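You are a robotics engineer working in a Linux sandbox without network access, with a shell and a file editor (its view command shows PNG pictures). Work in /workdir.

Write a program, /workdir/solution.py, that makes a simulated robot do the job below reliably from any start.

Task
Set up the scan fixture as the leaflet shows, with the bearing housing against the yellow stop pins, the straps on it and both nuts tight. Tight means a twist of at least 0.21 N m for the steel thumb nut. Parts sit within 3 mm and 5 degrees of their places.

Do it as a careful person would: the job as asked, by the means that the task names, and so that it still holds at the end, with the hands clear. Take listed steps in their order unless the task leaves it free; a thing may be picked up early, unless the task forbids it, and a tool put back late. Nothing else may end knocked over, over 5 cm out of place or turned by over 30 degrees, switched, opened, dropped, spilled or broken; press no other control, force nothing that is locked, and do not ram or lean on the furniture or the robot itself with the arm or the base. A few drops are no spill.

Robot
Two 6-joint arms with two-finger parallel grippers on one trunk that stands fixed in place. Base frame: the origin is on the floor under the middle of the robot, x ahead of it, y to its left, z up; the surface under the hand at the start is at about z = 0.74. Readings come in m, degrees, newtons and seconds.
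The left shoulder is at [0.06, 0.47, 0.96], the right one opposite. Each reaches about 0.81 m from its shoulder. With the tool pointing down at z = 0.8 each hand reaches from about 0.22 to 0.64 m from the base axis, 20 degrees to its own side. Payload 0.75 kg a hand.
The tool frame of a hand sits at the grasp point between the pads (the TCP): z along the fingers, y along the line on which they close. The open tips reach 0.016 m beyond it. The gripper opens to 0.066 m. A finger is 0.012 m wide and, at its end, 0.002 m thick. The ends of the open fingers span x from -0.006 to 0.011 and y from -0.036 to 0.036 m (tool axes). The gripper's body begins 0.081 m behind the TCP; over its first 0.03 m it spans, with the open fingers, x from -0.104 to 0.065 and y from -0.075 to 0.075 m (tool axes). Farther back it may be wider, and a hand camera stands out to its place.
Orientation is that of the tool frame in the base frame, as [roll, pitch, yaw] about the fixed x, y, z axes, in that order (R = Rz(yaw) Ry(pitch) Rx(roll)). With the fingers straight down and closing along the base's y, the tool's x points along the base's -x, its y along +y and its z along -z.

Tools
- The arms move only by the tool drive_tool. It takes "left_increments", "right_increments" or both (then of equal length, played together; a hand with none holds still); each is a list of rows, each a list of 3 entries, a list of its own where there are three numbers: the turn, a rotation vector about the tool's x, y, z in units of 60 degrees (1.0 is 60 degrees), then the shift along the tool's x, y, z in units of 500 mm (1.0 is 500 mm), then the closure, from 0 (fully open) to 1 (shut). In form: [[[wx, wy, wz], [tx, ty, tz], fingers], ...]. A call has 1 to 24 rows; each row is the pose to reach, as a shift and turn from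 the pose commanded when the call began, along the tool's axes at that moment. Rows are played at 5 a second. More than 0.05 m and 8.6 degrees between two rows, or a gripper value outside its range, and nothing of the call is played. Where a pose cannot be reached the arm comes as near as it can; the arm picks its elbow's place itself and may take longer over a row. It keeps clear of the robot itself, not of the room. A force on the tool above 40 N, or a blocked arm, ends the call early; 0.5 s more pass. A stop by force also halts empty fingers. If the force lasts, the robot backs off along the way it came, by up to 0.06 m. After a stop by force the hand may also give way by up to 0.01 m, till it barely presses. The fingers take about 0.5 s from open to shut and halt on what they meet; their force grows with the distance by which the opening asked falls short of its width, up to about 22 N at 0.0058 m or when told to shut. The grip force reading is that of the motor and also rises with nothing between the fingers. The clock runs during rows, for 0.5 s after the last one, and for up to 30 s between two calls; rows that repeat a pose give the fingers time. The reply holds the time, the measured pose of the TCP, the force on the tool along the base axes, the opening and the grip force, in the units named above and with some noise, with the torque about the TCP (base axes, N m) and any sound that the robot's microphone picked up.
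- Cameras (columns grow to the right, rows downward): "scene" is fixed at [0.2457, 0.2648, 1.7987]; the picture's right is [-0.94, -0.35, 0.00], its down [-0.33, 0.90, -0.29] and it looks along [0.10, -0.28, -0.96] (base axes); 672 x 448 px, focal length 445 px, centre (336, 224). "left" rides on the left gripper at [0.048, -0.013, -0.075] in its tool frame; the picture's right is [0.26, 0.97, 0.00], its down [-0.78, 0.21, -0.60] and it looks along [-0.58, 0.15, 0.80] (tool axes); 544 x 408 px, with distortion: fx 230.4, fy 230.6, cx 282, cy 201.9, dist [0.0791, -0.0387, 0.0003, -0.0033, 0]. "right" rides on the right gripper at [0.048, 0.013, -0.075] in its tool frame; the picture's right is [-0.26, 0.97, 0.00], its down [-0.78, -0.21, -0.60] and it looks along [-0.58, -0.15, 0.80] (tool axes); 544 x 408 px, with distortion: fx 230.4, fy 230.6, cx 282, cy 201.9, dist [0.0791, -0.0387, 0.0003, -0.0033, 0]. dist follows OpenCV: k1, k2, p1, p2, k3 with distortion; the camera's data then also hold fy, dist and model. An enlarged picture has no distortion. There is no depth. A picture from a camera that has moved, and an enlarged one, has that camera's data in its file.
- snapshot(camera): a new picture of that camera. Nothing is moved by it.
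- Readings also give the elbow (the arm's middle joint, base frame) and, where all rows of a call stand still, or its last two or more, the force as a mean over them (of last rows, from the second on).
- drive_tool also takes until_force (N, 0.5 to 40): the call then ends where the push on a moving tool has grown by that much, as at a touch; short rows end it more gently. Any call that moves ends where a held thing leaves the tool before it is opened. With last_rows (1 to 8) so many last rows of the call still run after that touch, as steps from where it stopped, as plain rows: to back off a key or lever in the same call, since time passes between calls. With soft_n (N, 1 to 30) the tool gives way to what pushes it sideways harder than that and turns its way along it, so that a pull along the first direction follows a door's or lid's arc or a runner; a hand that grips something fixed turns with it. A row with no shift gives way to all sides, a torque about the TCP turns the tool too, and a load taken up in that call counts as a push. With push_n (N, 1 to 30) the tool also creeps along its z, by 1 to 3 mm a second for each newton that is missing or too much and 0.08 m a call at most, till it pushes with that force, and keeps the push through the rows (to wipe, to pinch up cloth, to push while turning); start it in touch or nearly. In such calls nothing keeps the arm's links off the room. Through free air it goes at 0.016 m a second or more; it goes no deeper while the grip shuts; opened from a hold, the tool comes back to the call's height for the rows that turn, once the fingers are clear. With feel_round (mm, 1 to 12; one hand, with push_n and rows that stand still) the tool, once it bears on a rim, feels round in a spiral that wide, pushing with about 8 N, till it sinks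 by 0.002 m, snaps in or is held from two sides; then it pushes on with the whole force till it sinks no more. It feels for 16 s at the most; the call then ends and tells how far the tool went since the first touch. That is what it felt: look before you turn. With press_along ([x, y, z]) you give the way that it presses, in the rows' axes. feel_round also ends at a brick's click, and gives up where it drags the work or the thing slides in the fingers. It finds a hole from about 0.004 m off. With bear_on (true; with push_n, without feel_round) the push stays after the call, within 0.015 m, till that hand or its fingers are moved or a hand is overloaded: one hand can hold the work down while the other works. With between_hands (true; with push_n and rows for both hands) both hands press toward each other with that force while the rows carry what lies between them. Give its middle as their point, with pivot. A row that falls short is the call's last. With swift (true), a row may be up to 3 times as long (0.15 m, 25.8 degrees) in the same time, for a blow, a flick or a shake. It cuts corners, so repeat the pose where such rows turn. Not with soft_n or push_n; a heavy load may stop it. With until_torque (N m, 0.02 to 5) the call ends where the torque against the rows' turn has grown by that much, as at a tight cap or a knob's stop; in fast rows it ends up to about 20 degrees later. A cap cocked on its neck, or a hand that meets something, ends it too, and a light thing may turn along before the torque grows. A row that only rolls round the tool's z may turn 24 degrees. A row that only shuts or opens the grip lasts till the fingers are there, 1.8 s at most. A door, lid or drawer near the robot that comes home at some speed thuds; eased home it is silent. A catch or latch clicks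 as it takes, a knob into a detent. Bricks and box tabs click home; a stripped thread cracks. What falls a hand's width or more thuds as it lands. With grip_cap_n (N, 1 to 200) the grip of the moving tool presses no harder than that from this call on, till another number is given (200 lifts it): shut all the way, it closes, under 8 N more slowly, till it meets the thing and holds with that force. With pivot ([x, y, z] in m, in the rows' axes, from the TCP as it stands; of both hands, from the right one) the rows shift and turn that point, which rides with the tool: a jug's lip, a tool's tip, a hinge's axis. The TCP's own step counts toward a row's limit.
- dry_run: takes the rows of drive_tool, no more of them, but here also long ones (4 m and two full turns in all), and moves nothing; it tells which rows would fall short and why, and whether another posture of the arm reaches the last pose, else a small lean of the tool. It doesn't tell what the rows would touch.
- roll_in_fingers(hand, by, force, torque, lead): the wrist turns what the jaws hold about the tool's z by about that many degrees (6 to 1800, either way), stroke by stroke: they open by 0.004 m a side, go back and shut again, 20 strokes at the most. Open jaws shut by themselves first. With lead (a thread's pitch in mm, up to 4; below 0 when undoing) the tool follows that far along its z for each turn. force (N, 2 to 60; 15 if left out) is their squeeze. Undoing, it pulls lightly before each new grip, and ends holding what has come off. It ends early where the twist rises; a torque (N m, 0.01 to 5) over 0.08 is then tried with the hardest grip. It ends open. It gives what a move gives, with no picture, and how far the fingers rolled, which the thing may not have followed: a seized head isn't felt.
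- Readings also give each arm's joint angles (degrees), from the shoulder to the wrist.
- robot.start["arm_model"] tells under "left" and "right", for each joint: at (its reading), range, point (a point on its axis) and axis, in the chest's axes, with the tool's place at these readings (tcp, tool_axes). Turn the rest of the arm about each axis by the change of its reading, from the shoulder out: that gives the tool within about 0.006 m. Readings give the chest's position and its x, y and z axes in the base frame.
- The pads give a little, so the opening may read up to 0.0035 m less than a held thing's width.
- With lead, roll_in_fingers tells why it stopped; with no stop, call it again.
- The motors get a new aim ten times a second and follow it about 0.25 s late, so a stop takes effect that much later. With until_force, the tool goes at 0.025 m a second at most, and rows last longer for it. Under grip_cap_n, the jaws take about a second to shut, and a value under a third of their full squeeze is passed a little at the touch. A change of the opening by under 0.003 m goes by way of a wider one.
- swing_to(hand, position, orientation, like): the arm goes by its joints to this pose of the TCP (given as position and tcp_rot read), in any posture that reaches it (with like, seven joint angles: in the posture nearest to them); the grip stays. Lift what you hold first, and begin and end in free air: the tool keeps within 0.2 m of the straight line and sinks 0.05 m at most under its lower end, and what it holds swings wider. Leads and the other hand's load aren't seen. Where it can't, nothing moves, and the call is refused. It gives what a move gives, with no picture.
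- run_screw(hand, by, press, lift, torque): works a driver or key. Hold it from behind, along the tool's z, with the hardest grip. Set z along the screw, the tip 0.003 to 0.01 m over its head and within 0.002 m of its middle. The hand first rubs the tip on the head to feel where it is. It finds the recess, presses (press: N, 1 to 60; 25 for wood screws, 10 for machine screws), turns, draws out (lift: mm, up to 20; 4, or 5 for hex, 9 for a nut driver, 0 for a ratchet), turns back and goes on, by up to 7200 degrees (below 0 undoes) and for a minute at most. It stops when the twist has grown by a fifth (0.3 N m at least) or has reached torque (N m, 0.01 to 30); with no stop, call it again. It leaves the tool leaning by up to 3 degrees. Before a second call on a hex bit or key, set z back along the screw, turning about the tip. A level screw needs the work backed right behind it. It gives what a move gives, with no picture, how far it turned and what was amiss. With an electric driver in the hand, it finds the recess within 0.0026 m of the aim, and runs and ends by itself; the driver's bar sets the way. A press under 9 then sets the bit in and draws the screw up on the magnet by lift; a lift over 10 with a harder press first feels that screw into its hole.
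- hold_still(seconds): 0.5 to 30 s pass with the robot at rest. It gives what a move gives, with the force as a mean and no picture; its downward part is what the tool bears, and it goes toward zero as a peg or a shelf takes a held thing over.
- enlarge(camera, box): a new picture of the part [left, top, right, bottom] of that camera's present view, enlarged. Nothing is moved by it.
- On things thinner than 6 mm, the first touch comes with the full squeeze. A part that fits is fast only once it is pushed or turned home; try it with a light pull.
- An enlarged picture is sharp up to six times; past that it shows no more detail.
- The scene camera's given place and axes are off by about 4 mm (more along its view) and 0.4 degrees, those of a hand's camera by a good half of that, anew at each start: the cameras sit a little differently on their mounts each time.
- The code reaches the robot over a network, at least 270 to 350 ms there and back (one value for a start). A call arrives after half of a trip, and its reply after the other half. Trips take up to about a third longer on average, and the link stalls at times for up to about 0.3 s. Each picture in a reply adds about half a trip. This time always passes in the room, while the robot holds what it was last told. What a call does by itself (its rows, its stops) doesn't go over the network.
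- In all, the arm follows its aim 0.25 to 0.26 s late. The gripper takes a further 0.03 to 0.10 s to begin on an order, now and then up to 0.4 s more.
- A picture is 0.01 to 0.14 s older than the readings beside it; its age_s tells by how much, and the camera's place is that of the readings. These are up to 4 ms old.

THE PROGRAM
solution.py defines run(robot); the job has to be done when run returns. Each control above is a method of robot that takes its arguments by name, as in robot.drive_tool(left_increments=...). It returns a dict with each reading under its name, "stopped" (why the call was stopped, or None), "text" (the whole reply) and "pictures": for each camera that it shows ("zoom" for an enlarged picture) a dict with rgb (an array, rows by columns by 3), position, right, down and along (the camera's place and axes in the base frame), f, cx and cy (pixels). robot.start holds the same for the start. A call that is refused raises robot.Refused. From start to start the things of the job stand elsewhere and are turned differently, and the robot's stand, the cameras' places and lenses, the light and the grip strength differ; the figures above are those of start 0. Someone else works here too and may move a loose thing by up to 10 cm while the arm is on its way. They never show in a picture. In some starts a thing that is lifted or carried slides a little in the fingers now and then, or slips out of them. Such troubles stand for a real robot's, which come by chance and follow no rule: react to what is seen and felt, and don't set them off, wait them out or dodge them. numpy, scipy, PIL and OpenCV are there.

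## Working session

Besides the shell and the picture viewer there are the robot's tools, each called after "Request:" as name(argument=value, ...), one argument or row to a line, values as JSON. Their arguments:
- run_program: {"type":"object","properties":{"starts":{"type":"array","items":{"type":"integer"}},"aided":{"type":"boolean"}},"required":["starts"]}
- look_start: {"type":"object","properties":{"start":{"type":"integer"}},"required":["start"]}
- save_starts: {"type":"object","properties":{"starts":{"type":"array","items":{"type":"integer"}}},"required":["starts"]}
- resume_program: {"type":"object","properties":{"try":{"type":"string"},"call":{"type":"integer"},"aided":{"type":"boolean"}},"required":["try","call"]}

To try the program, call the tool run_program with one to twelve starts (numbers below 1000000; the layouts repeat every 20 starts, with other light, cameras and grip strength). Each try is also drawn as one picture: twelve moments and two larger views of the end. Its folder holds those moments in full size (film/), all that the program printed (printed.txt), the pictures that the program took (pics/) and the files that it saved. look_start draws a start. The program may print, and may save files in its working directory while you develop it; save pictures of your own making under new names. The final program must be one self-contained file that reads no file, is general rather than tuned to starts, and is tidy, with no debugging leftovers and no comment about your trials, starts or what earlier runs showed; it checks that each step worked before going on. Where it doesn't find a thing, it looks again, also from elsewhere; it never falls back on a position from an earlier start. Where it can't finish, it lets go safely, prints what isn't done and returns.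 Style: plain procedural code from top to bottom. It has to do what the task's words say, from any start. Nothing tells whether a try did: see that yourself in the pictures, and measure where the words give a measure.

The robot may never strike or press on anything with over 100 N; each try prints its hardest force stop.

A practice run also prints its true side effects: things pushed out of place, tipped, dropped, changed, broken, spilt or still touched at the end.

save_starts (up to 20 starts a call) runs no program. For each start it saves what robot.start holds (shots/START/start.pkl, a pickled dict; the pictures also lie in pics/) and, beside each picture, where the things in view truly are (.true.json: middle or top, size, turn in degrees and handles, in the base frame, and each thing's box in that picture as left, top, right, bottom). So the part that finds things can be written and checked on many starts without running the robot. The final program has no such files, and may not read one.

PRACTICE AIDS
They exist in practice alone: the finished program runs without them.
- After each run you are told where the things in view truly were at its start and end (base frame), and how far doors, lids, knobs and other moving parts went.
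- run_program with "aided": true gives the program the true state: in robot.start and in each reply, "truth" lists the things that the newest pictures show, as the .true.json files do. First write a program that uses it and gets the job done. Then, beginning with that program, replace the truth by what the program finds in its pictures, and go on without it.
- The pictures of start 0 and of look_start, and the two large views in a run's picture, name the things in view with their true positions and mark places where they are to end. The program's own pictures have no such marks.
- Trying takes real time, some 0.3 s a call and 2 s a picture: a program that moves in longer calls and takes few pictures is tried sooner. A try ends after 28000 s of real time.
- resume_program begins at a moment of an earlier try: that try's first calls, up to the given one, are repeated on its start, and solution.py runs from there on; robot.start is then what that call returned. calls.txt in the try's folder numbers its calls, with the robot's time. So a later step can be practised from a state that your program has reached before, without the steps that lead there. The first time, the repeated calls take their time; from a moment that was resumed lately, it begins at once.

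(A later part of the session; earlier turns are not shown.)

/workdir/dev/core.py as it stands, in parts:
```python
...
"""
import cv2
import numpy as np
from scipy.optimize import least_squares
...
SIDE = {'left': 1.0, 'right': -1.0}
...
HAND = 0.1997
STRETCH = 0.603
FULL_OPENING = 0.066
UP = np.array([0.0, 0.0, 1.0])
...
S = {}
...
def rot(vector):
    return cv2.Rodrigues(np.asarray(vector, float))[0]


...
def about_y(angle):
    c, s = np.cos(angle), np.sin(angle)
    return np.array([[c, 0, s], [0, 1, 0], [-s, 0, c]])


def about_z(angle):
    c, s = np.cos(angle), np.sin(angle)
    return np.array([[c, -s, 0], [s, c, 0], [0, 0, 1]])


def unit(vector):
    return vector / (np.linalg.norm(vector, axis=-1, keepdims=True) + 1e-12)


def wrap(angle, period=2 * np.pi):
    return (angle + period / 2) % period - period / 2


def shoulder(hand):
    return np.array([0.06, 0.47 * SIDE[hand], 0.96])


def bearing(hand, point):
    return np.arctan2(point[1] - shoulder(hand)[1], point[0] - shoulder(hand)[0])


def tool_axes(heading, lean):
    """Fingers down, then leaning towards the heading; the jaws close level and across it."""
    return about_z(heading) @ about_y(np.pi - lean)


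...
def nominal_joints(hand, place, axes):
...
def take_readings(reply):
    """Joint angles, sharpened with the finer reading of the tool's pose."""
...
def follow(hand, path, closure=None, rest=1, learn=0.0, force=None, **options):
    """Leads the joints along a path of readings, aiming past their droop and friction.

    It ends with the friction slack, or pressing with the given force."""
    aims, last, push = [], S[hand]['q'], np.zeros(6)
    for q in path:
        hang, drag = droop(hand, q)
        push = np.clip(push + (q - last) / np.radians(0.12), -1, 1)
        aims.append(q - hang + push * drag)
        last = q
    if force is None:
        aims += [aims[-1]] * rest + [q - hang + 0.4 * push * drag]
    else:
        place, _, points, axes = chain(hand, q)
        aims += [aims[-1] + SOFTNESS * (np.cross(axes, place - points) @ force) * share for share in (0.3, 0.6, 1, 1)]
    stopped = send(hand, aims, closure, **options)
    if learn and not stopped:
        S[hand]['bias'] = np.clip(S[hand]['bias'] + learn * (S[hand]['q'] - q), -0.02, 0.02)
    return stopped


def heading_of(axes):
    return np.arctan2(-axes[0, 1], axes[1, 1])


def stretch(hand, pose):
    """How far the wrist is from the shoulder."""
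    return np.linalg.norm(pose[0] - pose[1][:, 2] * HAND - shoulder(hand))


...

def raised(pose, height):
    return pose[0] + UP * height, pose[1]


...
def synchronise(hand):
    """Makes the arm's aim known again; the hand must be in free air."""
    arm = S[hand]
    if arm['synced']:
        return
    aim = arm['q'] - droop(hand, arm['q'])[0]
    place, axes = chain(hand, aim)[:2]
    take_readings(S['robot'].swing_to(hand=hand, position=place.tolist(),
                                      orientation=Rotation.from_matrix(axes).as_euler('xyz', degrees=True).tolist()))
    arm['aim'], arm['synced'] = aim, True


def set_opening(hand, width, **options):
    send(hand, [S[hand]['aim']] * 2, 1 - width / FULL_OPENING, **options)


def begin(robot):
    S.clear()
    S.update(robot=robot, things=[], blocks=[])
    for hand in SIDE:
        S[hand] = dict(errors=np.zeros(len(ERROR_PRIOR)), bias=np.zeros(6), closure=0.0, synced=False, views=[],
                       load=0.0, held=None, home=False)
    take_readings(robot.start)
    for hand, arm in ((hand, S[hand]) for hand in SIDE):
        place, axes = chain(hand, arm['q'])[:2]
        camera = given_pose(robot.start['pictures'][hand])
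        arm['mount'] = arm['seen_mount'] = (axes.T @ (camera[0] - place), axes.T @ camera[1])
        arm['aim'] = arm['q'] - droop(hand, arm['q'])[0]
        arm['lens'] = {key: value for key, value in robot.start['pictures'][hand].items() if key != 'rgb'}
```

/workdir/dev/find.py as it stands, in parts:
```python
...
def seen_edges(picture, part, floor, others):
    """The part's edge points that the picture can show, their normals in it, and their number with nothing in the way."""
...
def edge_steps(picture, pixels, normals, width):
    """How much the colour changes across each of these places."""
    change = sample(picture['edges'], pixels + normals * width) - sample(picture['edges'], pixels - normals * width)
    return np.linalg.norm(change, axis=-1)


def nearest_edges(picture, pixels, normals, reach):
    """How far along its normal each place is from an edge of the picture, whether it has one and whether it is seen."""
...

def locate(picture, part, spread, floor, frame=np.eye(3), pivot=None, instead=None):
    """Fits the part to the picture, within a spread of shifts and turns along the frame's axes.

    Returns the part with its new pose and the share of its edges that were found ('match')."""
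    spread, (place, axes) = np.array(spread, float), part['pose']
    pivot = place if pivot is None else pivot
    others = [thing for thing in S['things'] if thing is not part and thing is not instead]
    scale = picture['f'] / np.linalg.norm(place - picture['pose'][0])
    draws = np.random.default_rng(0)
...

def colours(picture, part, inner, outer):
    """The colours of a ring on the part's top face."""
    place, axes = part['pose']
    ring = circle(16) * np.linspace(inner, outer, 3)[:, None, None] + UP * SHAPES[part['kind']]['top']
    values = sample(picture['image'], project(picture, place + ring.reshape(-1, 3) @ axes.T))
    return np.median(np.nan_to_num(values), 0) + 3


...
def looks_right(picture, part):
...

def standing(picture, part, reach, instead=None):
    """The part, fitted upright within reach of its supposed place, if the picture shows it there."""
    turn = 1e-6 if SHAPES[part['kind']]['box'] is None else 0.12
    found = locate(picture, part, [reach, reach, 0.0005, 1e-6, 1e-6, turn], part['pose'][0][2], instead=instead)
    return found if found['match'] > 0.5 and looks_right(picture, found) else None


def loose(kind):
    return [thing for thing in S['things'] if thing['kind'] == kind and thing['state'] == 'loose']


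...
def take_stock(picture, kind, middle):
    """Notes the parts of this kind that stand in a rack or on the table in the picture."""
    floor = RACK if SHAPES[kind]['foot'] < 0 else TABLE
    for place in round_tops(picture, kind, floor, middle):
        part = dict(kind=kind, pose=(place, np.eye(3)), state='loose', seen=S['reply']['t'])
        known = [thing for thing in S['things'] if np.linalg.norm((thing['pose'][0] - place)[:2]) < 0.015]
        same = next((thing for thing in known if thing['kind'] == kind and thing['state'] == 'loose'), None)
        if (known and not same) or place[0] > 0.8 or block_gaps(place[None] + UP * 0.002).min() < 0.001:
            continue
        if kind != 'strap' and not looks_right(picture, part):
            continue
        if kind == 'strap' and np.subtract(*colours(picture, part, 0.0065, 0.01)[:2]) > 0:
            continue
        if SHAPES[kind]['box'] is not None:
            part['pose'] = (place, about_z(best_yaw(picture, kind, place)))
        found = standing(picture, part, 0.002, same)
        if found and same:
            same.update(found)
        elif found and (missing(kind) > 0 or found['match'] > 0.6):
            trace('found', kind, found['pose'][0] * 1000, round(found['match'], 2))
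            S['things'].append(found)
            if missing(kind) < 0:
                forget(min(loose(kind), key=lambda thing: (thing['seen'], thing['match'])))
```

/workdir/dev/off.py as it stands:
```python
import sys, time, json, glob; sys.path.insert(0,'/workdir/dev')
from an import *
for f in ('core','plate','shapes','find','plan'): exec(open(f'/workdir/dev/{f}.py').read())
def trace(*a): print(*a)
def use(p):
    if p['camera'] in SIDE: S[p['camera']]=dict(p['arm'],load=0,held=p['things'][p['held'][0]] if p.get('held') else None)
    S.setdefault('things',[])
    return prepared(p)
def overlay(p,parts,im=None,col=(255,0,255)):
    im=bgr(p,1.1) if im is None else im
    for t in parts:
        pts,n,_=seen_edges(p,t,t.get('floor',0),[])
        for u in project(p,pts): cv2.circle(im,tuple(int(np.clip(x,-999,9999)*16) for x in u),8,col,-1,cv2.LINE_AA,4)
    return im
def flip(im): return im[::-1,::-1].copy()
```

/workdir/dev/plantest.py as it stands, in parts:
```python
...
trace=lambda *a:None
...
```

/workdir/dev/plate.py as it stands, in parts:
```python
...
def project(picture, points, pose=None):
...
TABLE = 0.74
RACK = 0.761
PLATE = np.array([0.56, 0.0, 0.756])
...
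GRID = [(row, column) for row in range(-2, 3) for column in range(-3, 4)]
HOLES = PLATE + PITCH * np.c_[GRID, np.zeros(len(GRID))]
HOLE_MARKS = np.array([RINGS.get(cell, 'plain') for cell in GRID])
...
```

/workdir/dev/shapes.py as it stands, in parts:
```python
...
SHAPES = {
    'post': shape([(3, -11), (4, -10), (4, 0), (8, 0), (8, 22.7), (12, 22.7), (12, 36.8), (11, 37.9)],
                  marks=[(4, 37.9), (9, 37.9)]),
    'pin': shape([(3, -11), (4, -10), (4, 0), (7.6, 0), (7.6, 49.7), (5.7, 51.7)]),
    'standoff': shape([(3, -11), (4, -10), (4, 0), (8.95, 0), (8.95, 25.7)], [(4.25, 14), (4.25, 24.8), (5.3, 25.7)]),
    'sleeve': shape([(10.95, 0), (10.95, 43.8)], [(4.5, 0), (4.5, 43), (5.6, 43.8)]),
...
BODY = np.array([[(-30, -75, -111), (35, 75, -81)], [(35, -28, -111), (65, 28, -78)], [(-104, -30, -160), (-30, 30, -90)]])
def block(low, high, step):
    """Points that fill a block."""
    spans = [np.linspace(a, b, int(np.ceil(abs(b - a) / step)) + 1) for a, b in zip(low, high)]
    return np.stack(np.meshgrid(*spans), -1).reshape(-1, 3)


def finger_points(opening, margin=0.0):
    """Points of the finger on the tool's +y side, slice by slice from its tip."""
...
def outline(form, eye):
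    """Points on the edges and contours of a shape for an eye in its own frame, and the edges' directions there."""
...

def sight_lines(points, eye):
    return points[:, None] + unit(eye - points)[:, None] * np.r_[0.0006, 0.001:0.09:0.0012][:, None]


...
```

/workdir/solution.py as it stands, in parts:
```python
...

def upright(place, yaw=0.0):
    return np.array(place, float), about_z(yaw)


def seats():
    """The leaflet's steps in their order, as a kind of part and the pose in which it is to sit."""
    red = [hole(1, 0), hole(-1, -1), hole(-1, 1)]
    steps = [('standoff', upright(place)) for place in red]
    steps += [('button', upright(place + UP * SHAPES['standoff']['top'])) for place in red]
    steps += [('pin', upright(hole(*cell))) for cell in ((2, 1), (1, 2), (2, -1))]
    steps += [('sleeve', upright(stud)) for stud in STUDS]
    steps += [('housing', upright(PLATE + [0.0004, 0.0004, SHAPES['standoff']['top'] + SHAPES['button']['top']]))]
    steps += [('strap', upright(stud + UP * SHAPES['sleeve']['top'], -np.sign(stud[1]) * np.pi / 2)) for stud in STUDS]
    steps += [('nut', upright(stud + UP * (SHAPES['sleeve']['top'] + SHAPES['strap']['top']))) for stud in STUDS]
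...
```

```bash
cd /workdir; mkdir -p old && cp -r dev old/dev_ctx3
cat > dev/plan.py <<'E'


# ---------------------------------------------------------------- the leaflet's steps

STOCK = {'post': 4, 'pin': 3, 'standoff': 3, 'sleeve': 2, 'strap': 2, 'housing': 1, 'nut': 2, 'button': 3}
STUDS = [PLATE + [-0.04, 0.1, 0], PLATE + [-0.04, -0.1, 0]]
PIN_CELLS = ((2, 1), (1, 2), (2, -1))


def hole(row, column):
    return HOLES[GRID.index((row, column))]


def seats():
    """The leaflet's steps in their order, as a kind of part and the pose in which it is to sit."""
    red = [hole(1, 0), hole(-1, -1), hole(-1, 1)]
    steps = [('standoff', upright(place)) for place in red]
    steps += [('button', upright(place + UP * SHAPES['standoff']['top'])) for place in red]
    steps += [('pin', upright(hole(*cell))) for cell in PIN_CELLS]
    steps += [('sleeve', upright(stud)) for stud in STUDS]
    steps += [('housing', upright(PLATE + [0.001, 0.001, SHAPES['standoff']['top'] + SHAPES['button']['top']]))]
    steps += [('strap', upright(stud + UP * SHAPES['sleeve']['top'], -np.sign(stud[1]) * np.pi / 2)) for stud in STUDS]
    steps += [('nut', upright(stud + UP * (SHAPES['sleeve']['top'] + SHAPES['strap']['top']))) for stud in STUDS]
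    return steps + [('post', upright(hole(*cell))) for cell in ((2, 3), (-2, 3), (2, -3), (-2, -3))]


def note_fixed_things():
    S['things'] += [dict(kind='stud', pose=upright(stud), state='fixed') for stud in STUDS]
    S['blocks'].append((PLATE - UP * 0.01, np.eye(3), np.array([0.105, 0.145, 0.01])))


def note_rack(kinds):
    places = np.array([part['pose'][0] for kind in kinds for part in loose(kind)])
    middle, size, angle = cv2.minAreaRect(places[:, :2].astype(np.float32))
    S['blocks'].append((np.r_[middle, RACK - 0.015], about_z(np.radians(angle)), np.r_[np.add(size, 0.054) / 2, 0.015]))
    S['rack_holes'] += list(places)


# ---------------------------------------------------------------- planning grips

# Where a part is gripped: the height on the part, and the place on the pads (tool x and z) that its axis crosses.
GRIPS = {'post': (0.030, 0.002, 0.008), 'pin': (0.032, 0.002, 0.005), 'standoff': (0.015, 0.002, 0.007),
         'sleeve': (0.030, 0.002, 0.005), 'strap': (0.005, 0.003, 0.012), 'housing': (0.031, 0.002, 0.007),
         'nut': (0.012, 0.0, 0.009), 'button': (0.005, 0.003, 0.012)}
BODY_POINTS = np.vstack([block(low, high, 12) for low, high in BODY]) / 1000
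FAN = np.radians(sorted(range(-170, 181, 10), key=abs))
TABLE_SPOTS = ((0.38, 0), (0.34, -0.03), (0.39, -0.06), (0.33, -0.1), (0.31, 0.03), (0.38, 0.07))
WANTED_ROOM = 0.012
REGRIP_COST = 2.0
CLEAR_HEIGHT = 0.85


def box_gap(points, low, high):
    beyond = np.maximum(low - points, points - high)
    return np.linalg.norm(np.maximum(beyond, 0), axis=-1) + np.minimum(beyond.max(-1), 0)


def block_gaps(points):
    """Distances of points from the plate and the racks."""
    return np.array([box_gap((points - place) @ axes, -half, half) for place, axes, half in S['blocks']])


def thing_gaps(points, thing):
    form, (place, axes) = SHAPES[thing['kind']], thing['pose']
    local = (points - place) @ axes
    flat = np.stack([np.hypot(local[:, 0], local[:, 1]), local[:, 2]], 1)
    gaps = box_gap(flat, np.array([-1, 0]), np.array([form['radius'], form['top']]))
    return gaps if form['box'] is None else np.minimum(gaps, box_gap(local, *form['box']))


def opening_for(kind):
    return min(2 * SHAPES[kind]['radius'] + (0.03 if kind == 'housing' else 0.016), FULL_OPENING)


@functools.cache
def gripper_points(opening):
    finger = np.vstack(finger_points(opening))
    return np.vstack([finger, finger * [1, -1, 1], BODY_POINTS])


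def grip_pose(kind, pose, axes):
    """The tool pose with these axes that grips a part, with the fingertips clear of what it rests on."""
    height, x, z = GRIPS[kind] if stands(pose) else (max(GRIPS[kind][0], 0.007 * (kind == 'button')), 0.003, 0.012)
    place = pose[0] + pose[1][:, 2] * height - axes @ [x, 0, z]
    tips = place[2] + max(axes[2, 0], 0) * -0.002 + min(axes[2, 0], 0) * 0.009 + axes[2, 2] * 0.016
    return raised((place, axes), max(floor_under(kind, pose) + 0.001 + abs(axes[2, 1]) * opening_for(kind) / 2 - tips, 0))


def on_stud(place):
    return any(np.linalg.norm((place - stud)[:2]) < 0.006 for stud in STUDS)


def rise_for(kind, pose):
    """How far a part must be lifted to come off its stud or out of its hole."""
    if not stands(pose):
        return 0.0
    return PLATE[2] + SHAPES['stud']['top'] - pose[0][2] if on_stud(pose[0]) else -SHAPES[kind]['foot']


def grip_cost(hand, part, pose, axes, bound):
    """What speaks against gripping the part in this pose with these axes; infinite if it can't be done within the bound."""
    kind, place = part['kind'], pose[0]
    lean, off = np.arccos(np.clip(-axes[2, 2], -1, 1)), wrap(heading_of(axes) - bearing(hand, place))
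    cost = 1.5 * lean ** 2 + 0.1 * off ** 2 + min(lean * off, 1.3, key=abs) ** 2
    if cost > bound or lean > 1.35 or abs(axes[2, 1]) > 0.5 or abs(off) > 2.65:
        return np.inf
    tool = grip_pose(kind, pose, axes)
    reach = max(stretch(hand, raised(tool, height)) for height in (0, rise_for(kind, pose) + 0.01))
    cost += 60 * max(reach - 0.585, 0)
    q = nominal_joints(hand, *tool)
    if cost > bound or not 0.22 < reach < STRETCH or not 0.4 < q[4] < 2.0 or abs(q[5]) > 2.8:
        return np.inf
    points = tool[0] + gripper_points(opening_for(kind)) @ axes.T
    cost += 100 * (points[:, 0] - 0.725 - 0.2 * (points[:, 2] - TABLE))[np.abs(points[:, 1]) < 0.35].max(initial=0)
    on_table = floor_under(kind, pose) < PLATE[2] - 0.003
    room = points[-len(BODY_POINTS):, 2].min() - (TABLE + 0.004 if on_table else RACK)
    points = points[points[:, 2] < CLEAR_HEIGHT]
    for thing in S['things']:
        if thing is not part and 0.008 < np.linalg.norm((thing['pose'][0] - place)[:2]) < 0.22:
            beside = thing['kind'] == 'housing' and place[2] > thing['pose'][0][2] + 0.003
            room = thing_gaps(points + UP * WANTED_ROOM * beside, thing).min(initial=room)
    if on_table:
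        room = block_gaps(points).min(initial=room)
    return cost + 3 * max(1 - room / WANTED_ROOM, 0) ** 2 if room > 0.001 else np.inf


def cheapest_grip(hand, part, pose, grip, bound=np.inf):
    """The cost and the tool axes for a grip given in the part's frame; a round part may be turned about its own axis."""
    choices, best = [pose[1]], (np.inf, None)
    if SHAPES[part['kind']]['box'] is None:
        axis = pose[1][:, 2]
        lying = abs(axis[2]) < 0.9
        across = unit(np.cross(UP, axis) if lying else np.cross(axis, about_z(bearing(hand, pose[0]))[:, 0]))
        frame = np.stack([np.cross(across, axis), across, axis], 1)
        choices = [frame @ about_z(angle) for angle in ((0, np.pi) if lying else FAN)]
    for axes in choices:
        cost = grip_cost(hand, part, pose, axes @ grip, min(bound, best[0]))
        if cost < best[0]:
            best = cost, axes @ grip
    return best


def grips_for(hand, kind, start, final):
    """Tool axes in the part's own frame, each with what speaks against it."""
    leans = np.arange(0, 46, 3) if stands(start) else np.arange(-180, 180, 4)
    turns = [(0, 0)]
    if kind == 'nut' and final:
        leans = np.array([0, 1.5, 3])
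    if kind == 'housing':
        turns = [(0, bearing(hand, start[0]) - yaw_of(start) + angle) for angle in FAN[:19]]
    if kind == 'strap':
        askew = np.radians([0] + [10, -10, 20, -20] * stands(start) + [30, -30, 40, -40] * (stands(start) and not final))
        turns = [(4 * angle ** 2, flip + angle) for angle in askew for flip in (0, np.pi)]
    return [(cost, tool_axes(turn, lean)) for lean in np.radians(leans) for cost, turn in turns]


def best_leg(starts, goals, bound=np.inf):
    """The best single carry of a part from one of its starts to one of the goals, each given with its further cost.

    Returns the whole cost, the part, the hand, the tool axes for taking and for putting, and the goal."""
    best = (np.inf,)
    for (part, start), (onward, end), hand in itertools.product(starts, sorted(goals, key=lambda goal: goal[0]), SIDE):
        if max(np.linalg.norm(pose[0] - shoulder(hand)) for pose in (start, end)) > STRETCH + HAND:
            continue
        for cost, grip in grips_for(hand, part['kind'], start, onward == 0) if onward < min(best[0], bound) else []:
            put = cheapest_grip(hand, part, end, grip, min(best[0], bound) - onward - cost)
            if np.isfinite(put[0]):
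                cost += onward + put[0]
                taken = cheapest_grip(hand, part, start, grip, min(best[0], bound) - cost)
                if cost + taken[0] < best[0]:
                    best = cost + taken[0], part, hand, taken[1], put[1], end
    return best


def resting_places(part, tilt=0.0):
    """Free poses in which a part can rest between two grips, upright or tilted so far about its own y."""
    kind, form = part['kind'], SHAPES[part['kind']]
    places = [np.array([x, y, TABLE]) for x, y in TABLE_SPOTS]
    if form['foot'] < 0 and not tilt:
        places = list(HOLES[(HOLES[:, 0] < 0.5) & ((HOLE_MARKS == 'plain') | (kind == 'post'))]) + S['rack_holes']
    for place, yaw in itertools.product(places, np.radians(np.arange(0, 360, 45) if kind == 'strap' or tilt else [0])):
        pose = place, about_z(yaw) @ about_y(tilt)
        pose = raised(pose, place[2] - floor_under(kind, pose))
        body = body_of(dict(part, pose=pose))
        gaps = [thing_gaps(body, thing).min() for thing in S['things'] if thing is not part]
        gaps += [block_gaps(body).min()] if place[2] == TABLE else []
        if min(gaps) > 0.008 and (tilt or np.linalg.norm(pose[0] - part['pose'][0]) > 0.01):
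            yield pose


def plan_route(parts, seat):
    """The next carry on the best way of one of these parts to the seat.

    A part may rest on the way to change hands or grips; one that has fallen over may also be laid down anew.
    A strap on its back is stood on its tip, leaning so that it falls the right way up."""
    part = parts[0]
    starts, goals = [(part, part['pose']) for part in parts], [(0, seat)]
    best = best_leg(starts, goals)
    for tilt in np.radians([0, 65, 180] if part['kind'] == 'strap' else [0, 90]):
        if best[0] < REGRIP_COST or (tilt and np.isfinite(best[0])) or part['kind'] == 'housing':
            break
        topples = part['kind'] == 'strap' and 0 < tilt < np.pi / 2
        goals += [(REGRIP_COST + (0 if topples else best_leg([(part, rest)], goals, best[0] - REGRIP_COST)[0]), rest)
                  for rest in resting_places(part, tilt)]
        best = best_leg(starts, goals)
    return best[1:]
E
python - <<'E'
import re
p='/workdir/dev/core.py'; s=open(p).read()
s=s.replace('import cv2\nimport numpy','import functools\nimport itertools\n\nimport cv2\nimport numpy')
s=s.replace("""        S[hand]['bias'] = np.clip(S[hand]['bias'] + learn * (S[hand]['q'] - q), -0.02, 0.02)""","""        S[hand]['bias'] = np.clip(S[hand]['bias'] + learn * np.clip(S[hand]['q'] - q, -0.01, 0.01), -0.012, 0.012)""")
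s=s.replace("S.update(robot=robot, things=[], blocks=[])","S.update(robot=robot, things=[], blocks=[], rack_holes=[], doubted=np.zeros(3))")
s=s.replace("""    take_readings(S['robot'].swing_to(hand=hand, position=place.tolist(),
                                      orientation=Rotation.from_matrix(axes).as_euler('xyz', degrees=True).tolist()))
    arm['aim'], arm['synced'] = aim, True
""","""    try:
        take_readings(S['robot'].swing_to(hand=hand, position=place.tolist(),
                                          orientation=Rotation.from_matrix(axes).as_euler('xyz', degrees=True).tolist()))
    except S['robot'].Refused as refusal:
        trace('swing refused', refusal)
        return
    arm['aim'], arm['synced'] = aim, True
""")
s=s.replace("""def raised(pose, height):""","""def upright(place, yaw=0.0):
    return np.array(place, float), about_z(yaw)


def yaw_of(pose):
    return np.arctan2(pose[1][1, 0], pose[1][0, 0])


def stands(pose):
    return bool(pose[1][2, 2] > 0.97)


def raised(pose, height):""")
open(p,'w').write(s)
p='/workdir/dev/shapes.py'; s=open(p).read()
s=s.replace("""def sight_lines(""","""@functools.cache
def body_points(kind):
    return outline(SHAPES[kind], UP)[0]


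def body_of(part):
    return part['pose'][0] + body_points(part['kind']) @ part['pose'][1].T


def floor_under(kind, pose):
    \"\"\"The height of what a part in this pose rests on.\"\"\"
    return pose[0][2] + (0 if stands(pose) else (body_points(kind) @ pose[1][2]).min())


def sight_lines(""")
open(p,'w').write(s)
p='/workdir/dev/find.py'; s=open(p).read()
a=s.index('def locate('); b=s.index('def colours(')
s=s[:a]+'''def locate(pictures, part, spread, floor, frame=np.eye(3), pivot=None, instead=None):
    """Fits the part to the pictures, within a spread of shifts and turns along the frame's axes.

    Returns the part with its new pose and the share of its edges that were found ('match')."""
    spread, (place, axes) = np.array(spread, float), part['pose']
    pivot = place if pivot is None else pivot
    others = [thing for thing in S['things'] if thing is not part and thing is not instead]
    draws = np.random.default_rng(0)

    def moved(changes, points):
        turns = Rotation.from_rotvec(changes[:, 3:] @ frame.T).as_matrix()
        return pivot + (changes[:, :3] @ frame.T)[:, None] + (points - pivot) @ turns.transpose(0, 2, 1)

    def changed(change):
        return dict(part, pose=(moved(change[None], place[None])[0, 0], rot(frame @ change[3:]) @ axes))

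    def views(change, changes):
        """For each picture: its pixels per metre, the edges' pixels under the changes, their normals and number."""
        found = changed(change)
        for picture in pictures:
            points, normals, count = seen_edges(picture, found, floor, others)
            if len(points) >= 20:
                points = place + (points - found['pose'][0]) @ rot(frame @ change[3:])
                scale = picture['f'] / np.linalg.norm(place - picture['pose'][0])
                yield picture, scale, project(picture, moved(changes, points)), normals, count

    change = np.zeros(6)
    for share, width in ((1, 0.0013), (0.35, 0.0008), (0.12, 0.0005)):
        changes = change + draws.uniform(-1, 1, (800, 6)) * spread * share
        steps = [edge_steps(picture, pixels, normals, max(width * scale, 1.0))
                 for picture, scale, pixels, normals, _ in views(change, changes)]
        if not steps:
            return dict(part, match=0.0)
        steps = np.hstack(steps)
        merit = np.nan_to_num(steps / (steps + 1.5), nan=0.2).mean(1) - 0.01 * ((changes / spread) ** 2).sum(1)
        change = changes[merit.argmax()]
    for reach in (0.001, 0.0007, 0.0005, 0.0005):
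        rows, expected = [], 0
        for picture, scale, pixels, normals, count in views(change, np.vstack([change, change + np.diag(spread) * 1e-3])):
            offset, good, seen = nearest_edges(picture, pixels[0], normals, max(reach * scale, 2.0))
            slopes = ((pixels[1:] - pixels[0]) * normals).sum(2).T * 1e3
            rows.append(np.c_[offset, slopes][good] / max(0.0002 * scale, 0.5))
            expected += max(seen.sum(), 0.6 * count)
        if not rows:
            return dict(part, match=0.0)
        offset, slopes, step = np.vstack(rows)[:, 0], np.vstack(rows)[:, 1:], np.zeros(6)
        for _ in range(4):
            weight = 1 / (1 + (offset - slopes @ step) ** 2) / 9
            step = np.linalg.solve(slopes.T @ (slopes * weight[:, None]) + 4 * np.eye(6),
                                   slopes.T @ (offset * weight) - 4 * change / spread)
        change = change + step * spread
    return dict(changed(change), match=(np.abs(offset - slopes @ step) < 1.5).sum() / expected)


'''+s[b:]
a=s.index('def standing('); b=s.index('def loose(')
s=s[:a]+'''def confirm(picture, part, reach, instead=None):
    """The part, fitted within reach of its supposed place at the same height, if the picture shows it there."""
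    kind, pose = part['kind'], part['pose']
    turn = 1e-6 if SHAPES[kind]['box'] is None and stands(pose) else 0.12
    found = locate([picture], part, [reach, reach, 0.0005, 1e-6, 1e-6, turn], floor_under(kind, pose), instead=instead)
    return found if found['match'] > 0.5 and (not stands(pose) or looks_right(picture, found)) else None


'''+s[b:]
s=s.replace('standing(picture, part, 0.002, same)','confirm(picture, part, 0.002, same)')
open(p,'w').write(s)
E
cat dev/plantest.py; python -V
```

```text
exec(open('/workdir/dev/off.py').read())
trace=lambda *a:None
K={'left':['standoff','button','housing'],'right':['post','pin','sleeve','strap','nut']}
for s in map(int,sys.argv[1:]):
    L=load(f'009_start{s}'); t0=time.time(); S.clear(); S.update(things=[],blocks=[],reply={'t':0}); note_fixed_things()
    for i,p in enumerate(L):
        if p['tag']!='scan' or p['camera']=='scene': continue
        use(p); S['reply']['t']=p['t']
        for kind in K[p['camera']]:
            if (p.get('dist') is None)==(kind=='housing'): continue
            take_stock(p,kind,p['pose'][0]+p['pose'][1][:,2]*0.2)
    print('start',s,'%.0fs'%(time.time()-t0),{k:missing(k) for k in STOCK if missing(k)})
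    note_rack(['standoff','button']); note_rack(['pin','post'])
    for kind,seat in seats():
        out=''; t0=time.time()
        if kind=='housing': seat=upright(seat[0],np.round(yaw_of(loose(kind)[0]['pose'])/(np.pi/2))*np.pi/2)
        for _ in range(3):
            if not loose(kind): break
            t,h,g,end=plan_route(loose(kind),seat)
            out+=' | %s c%.1f lean %.0f dh %.0f,%.0f -> (%d,%d,%d)'%(h[0],g[0],np.degrees(g[1]),np.degrees(wrap(g[2]-bearing(h,t['pose'][0]))),np.degrees(wrap(g[3]-bearing(h,end[0]))),*(end[0][:2]*1000),np.degrees(yaw_of(end)))
            t['pose']=end
            if np.allclose(end[0],seat[0]): t['state']='set'; break
        print('  %-8s %2.0fs'%(kind,time.time()-t0),out)
Python 3.13.15
```

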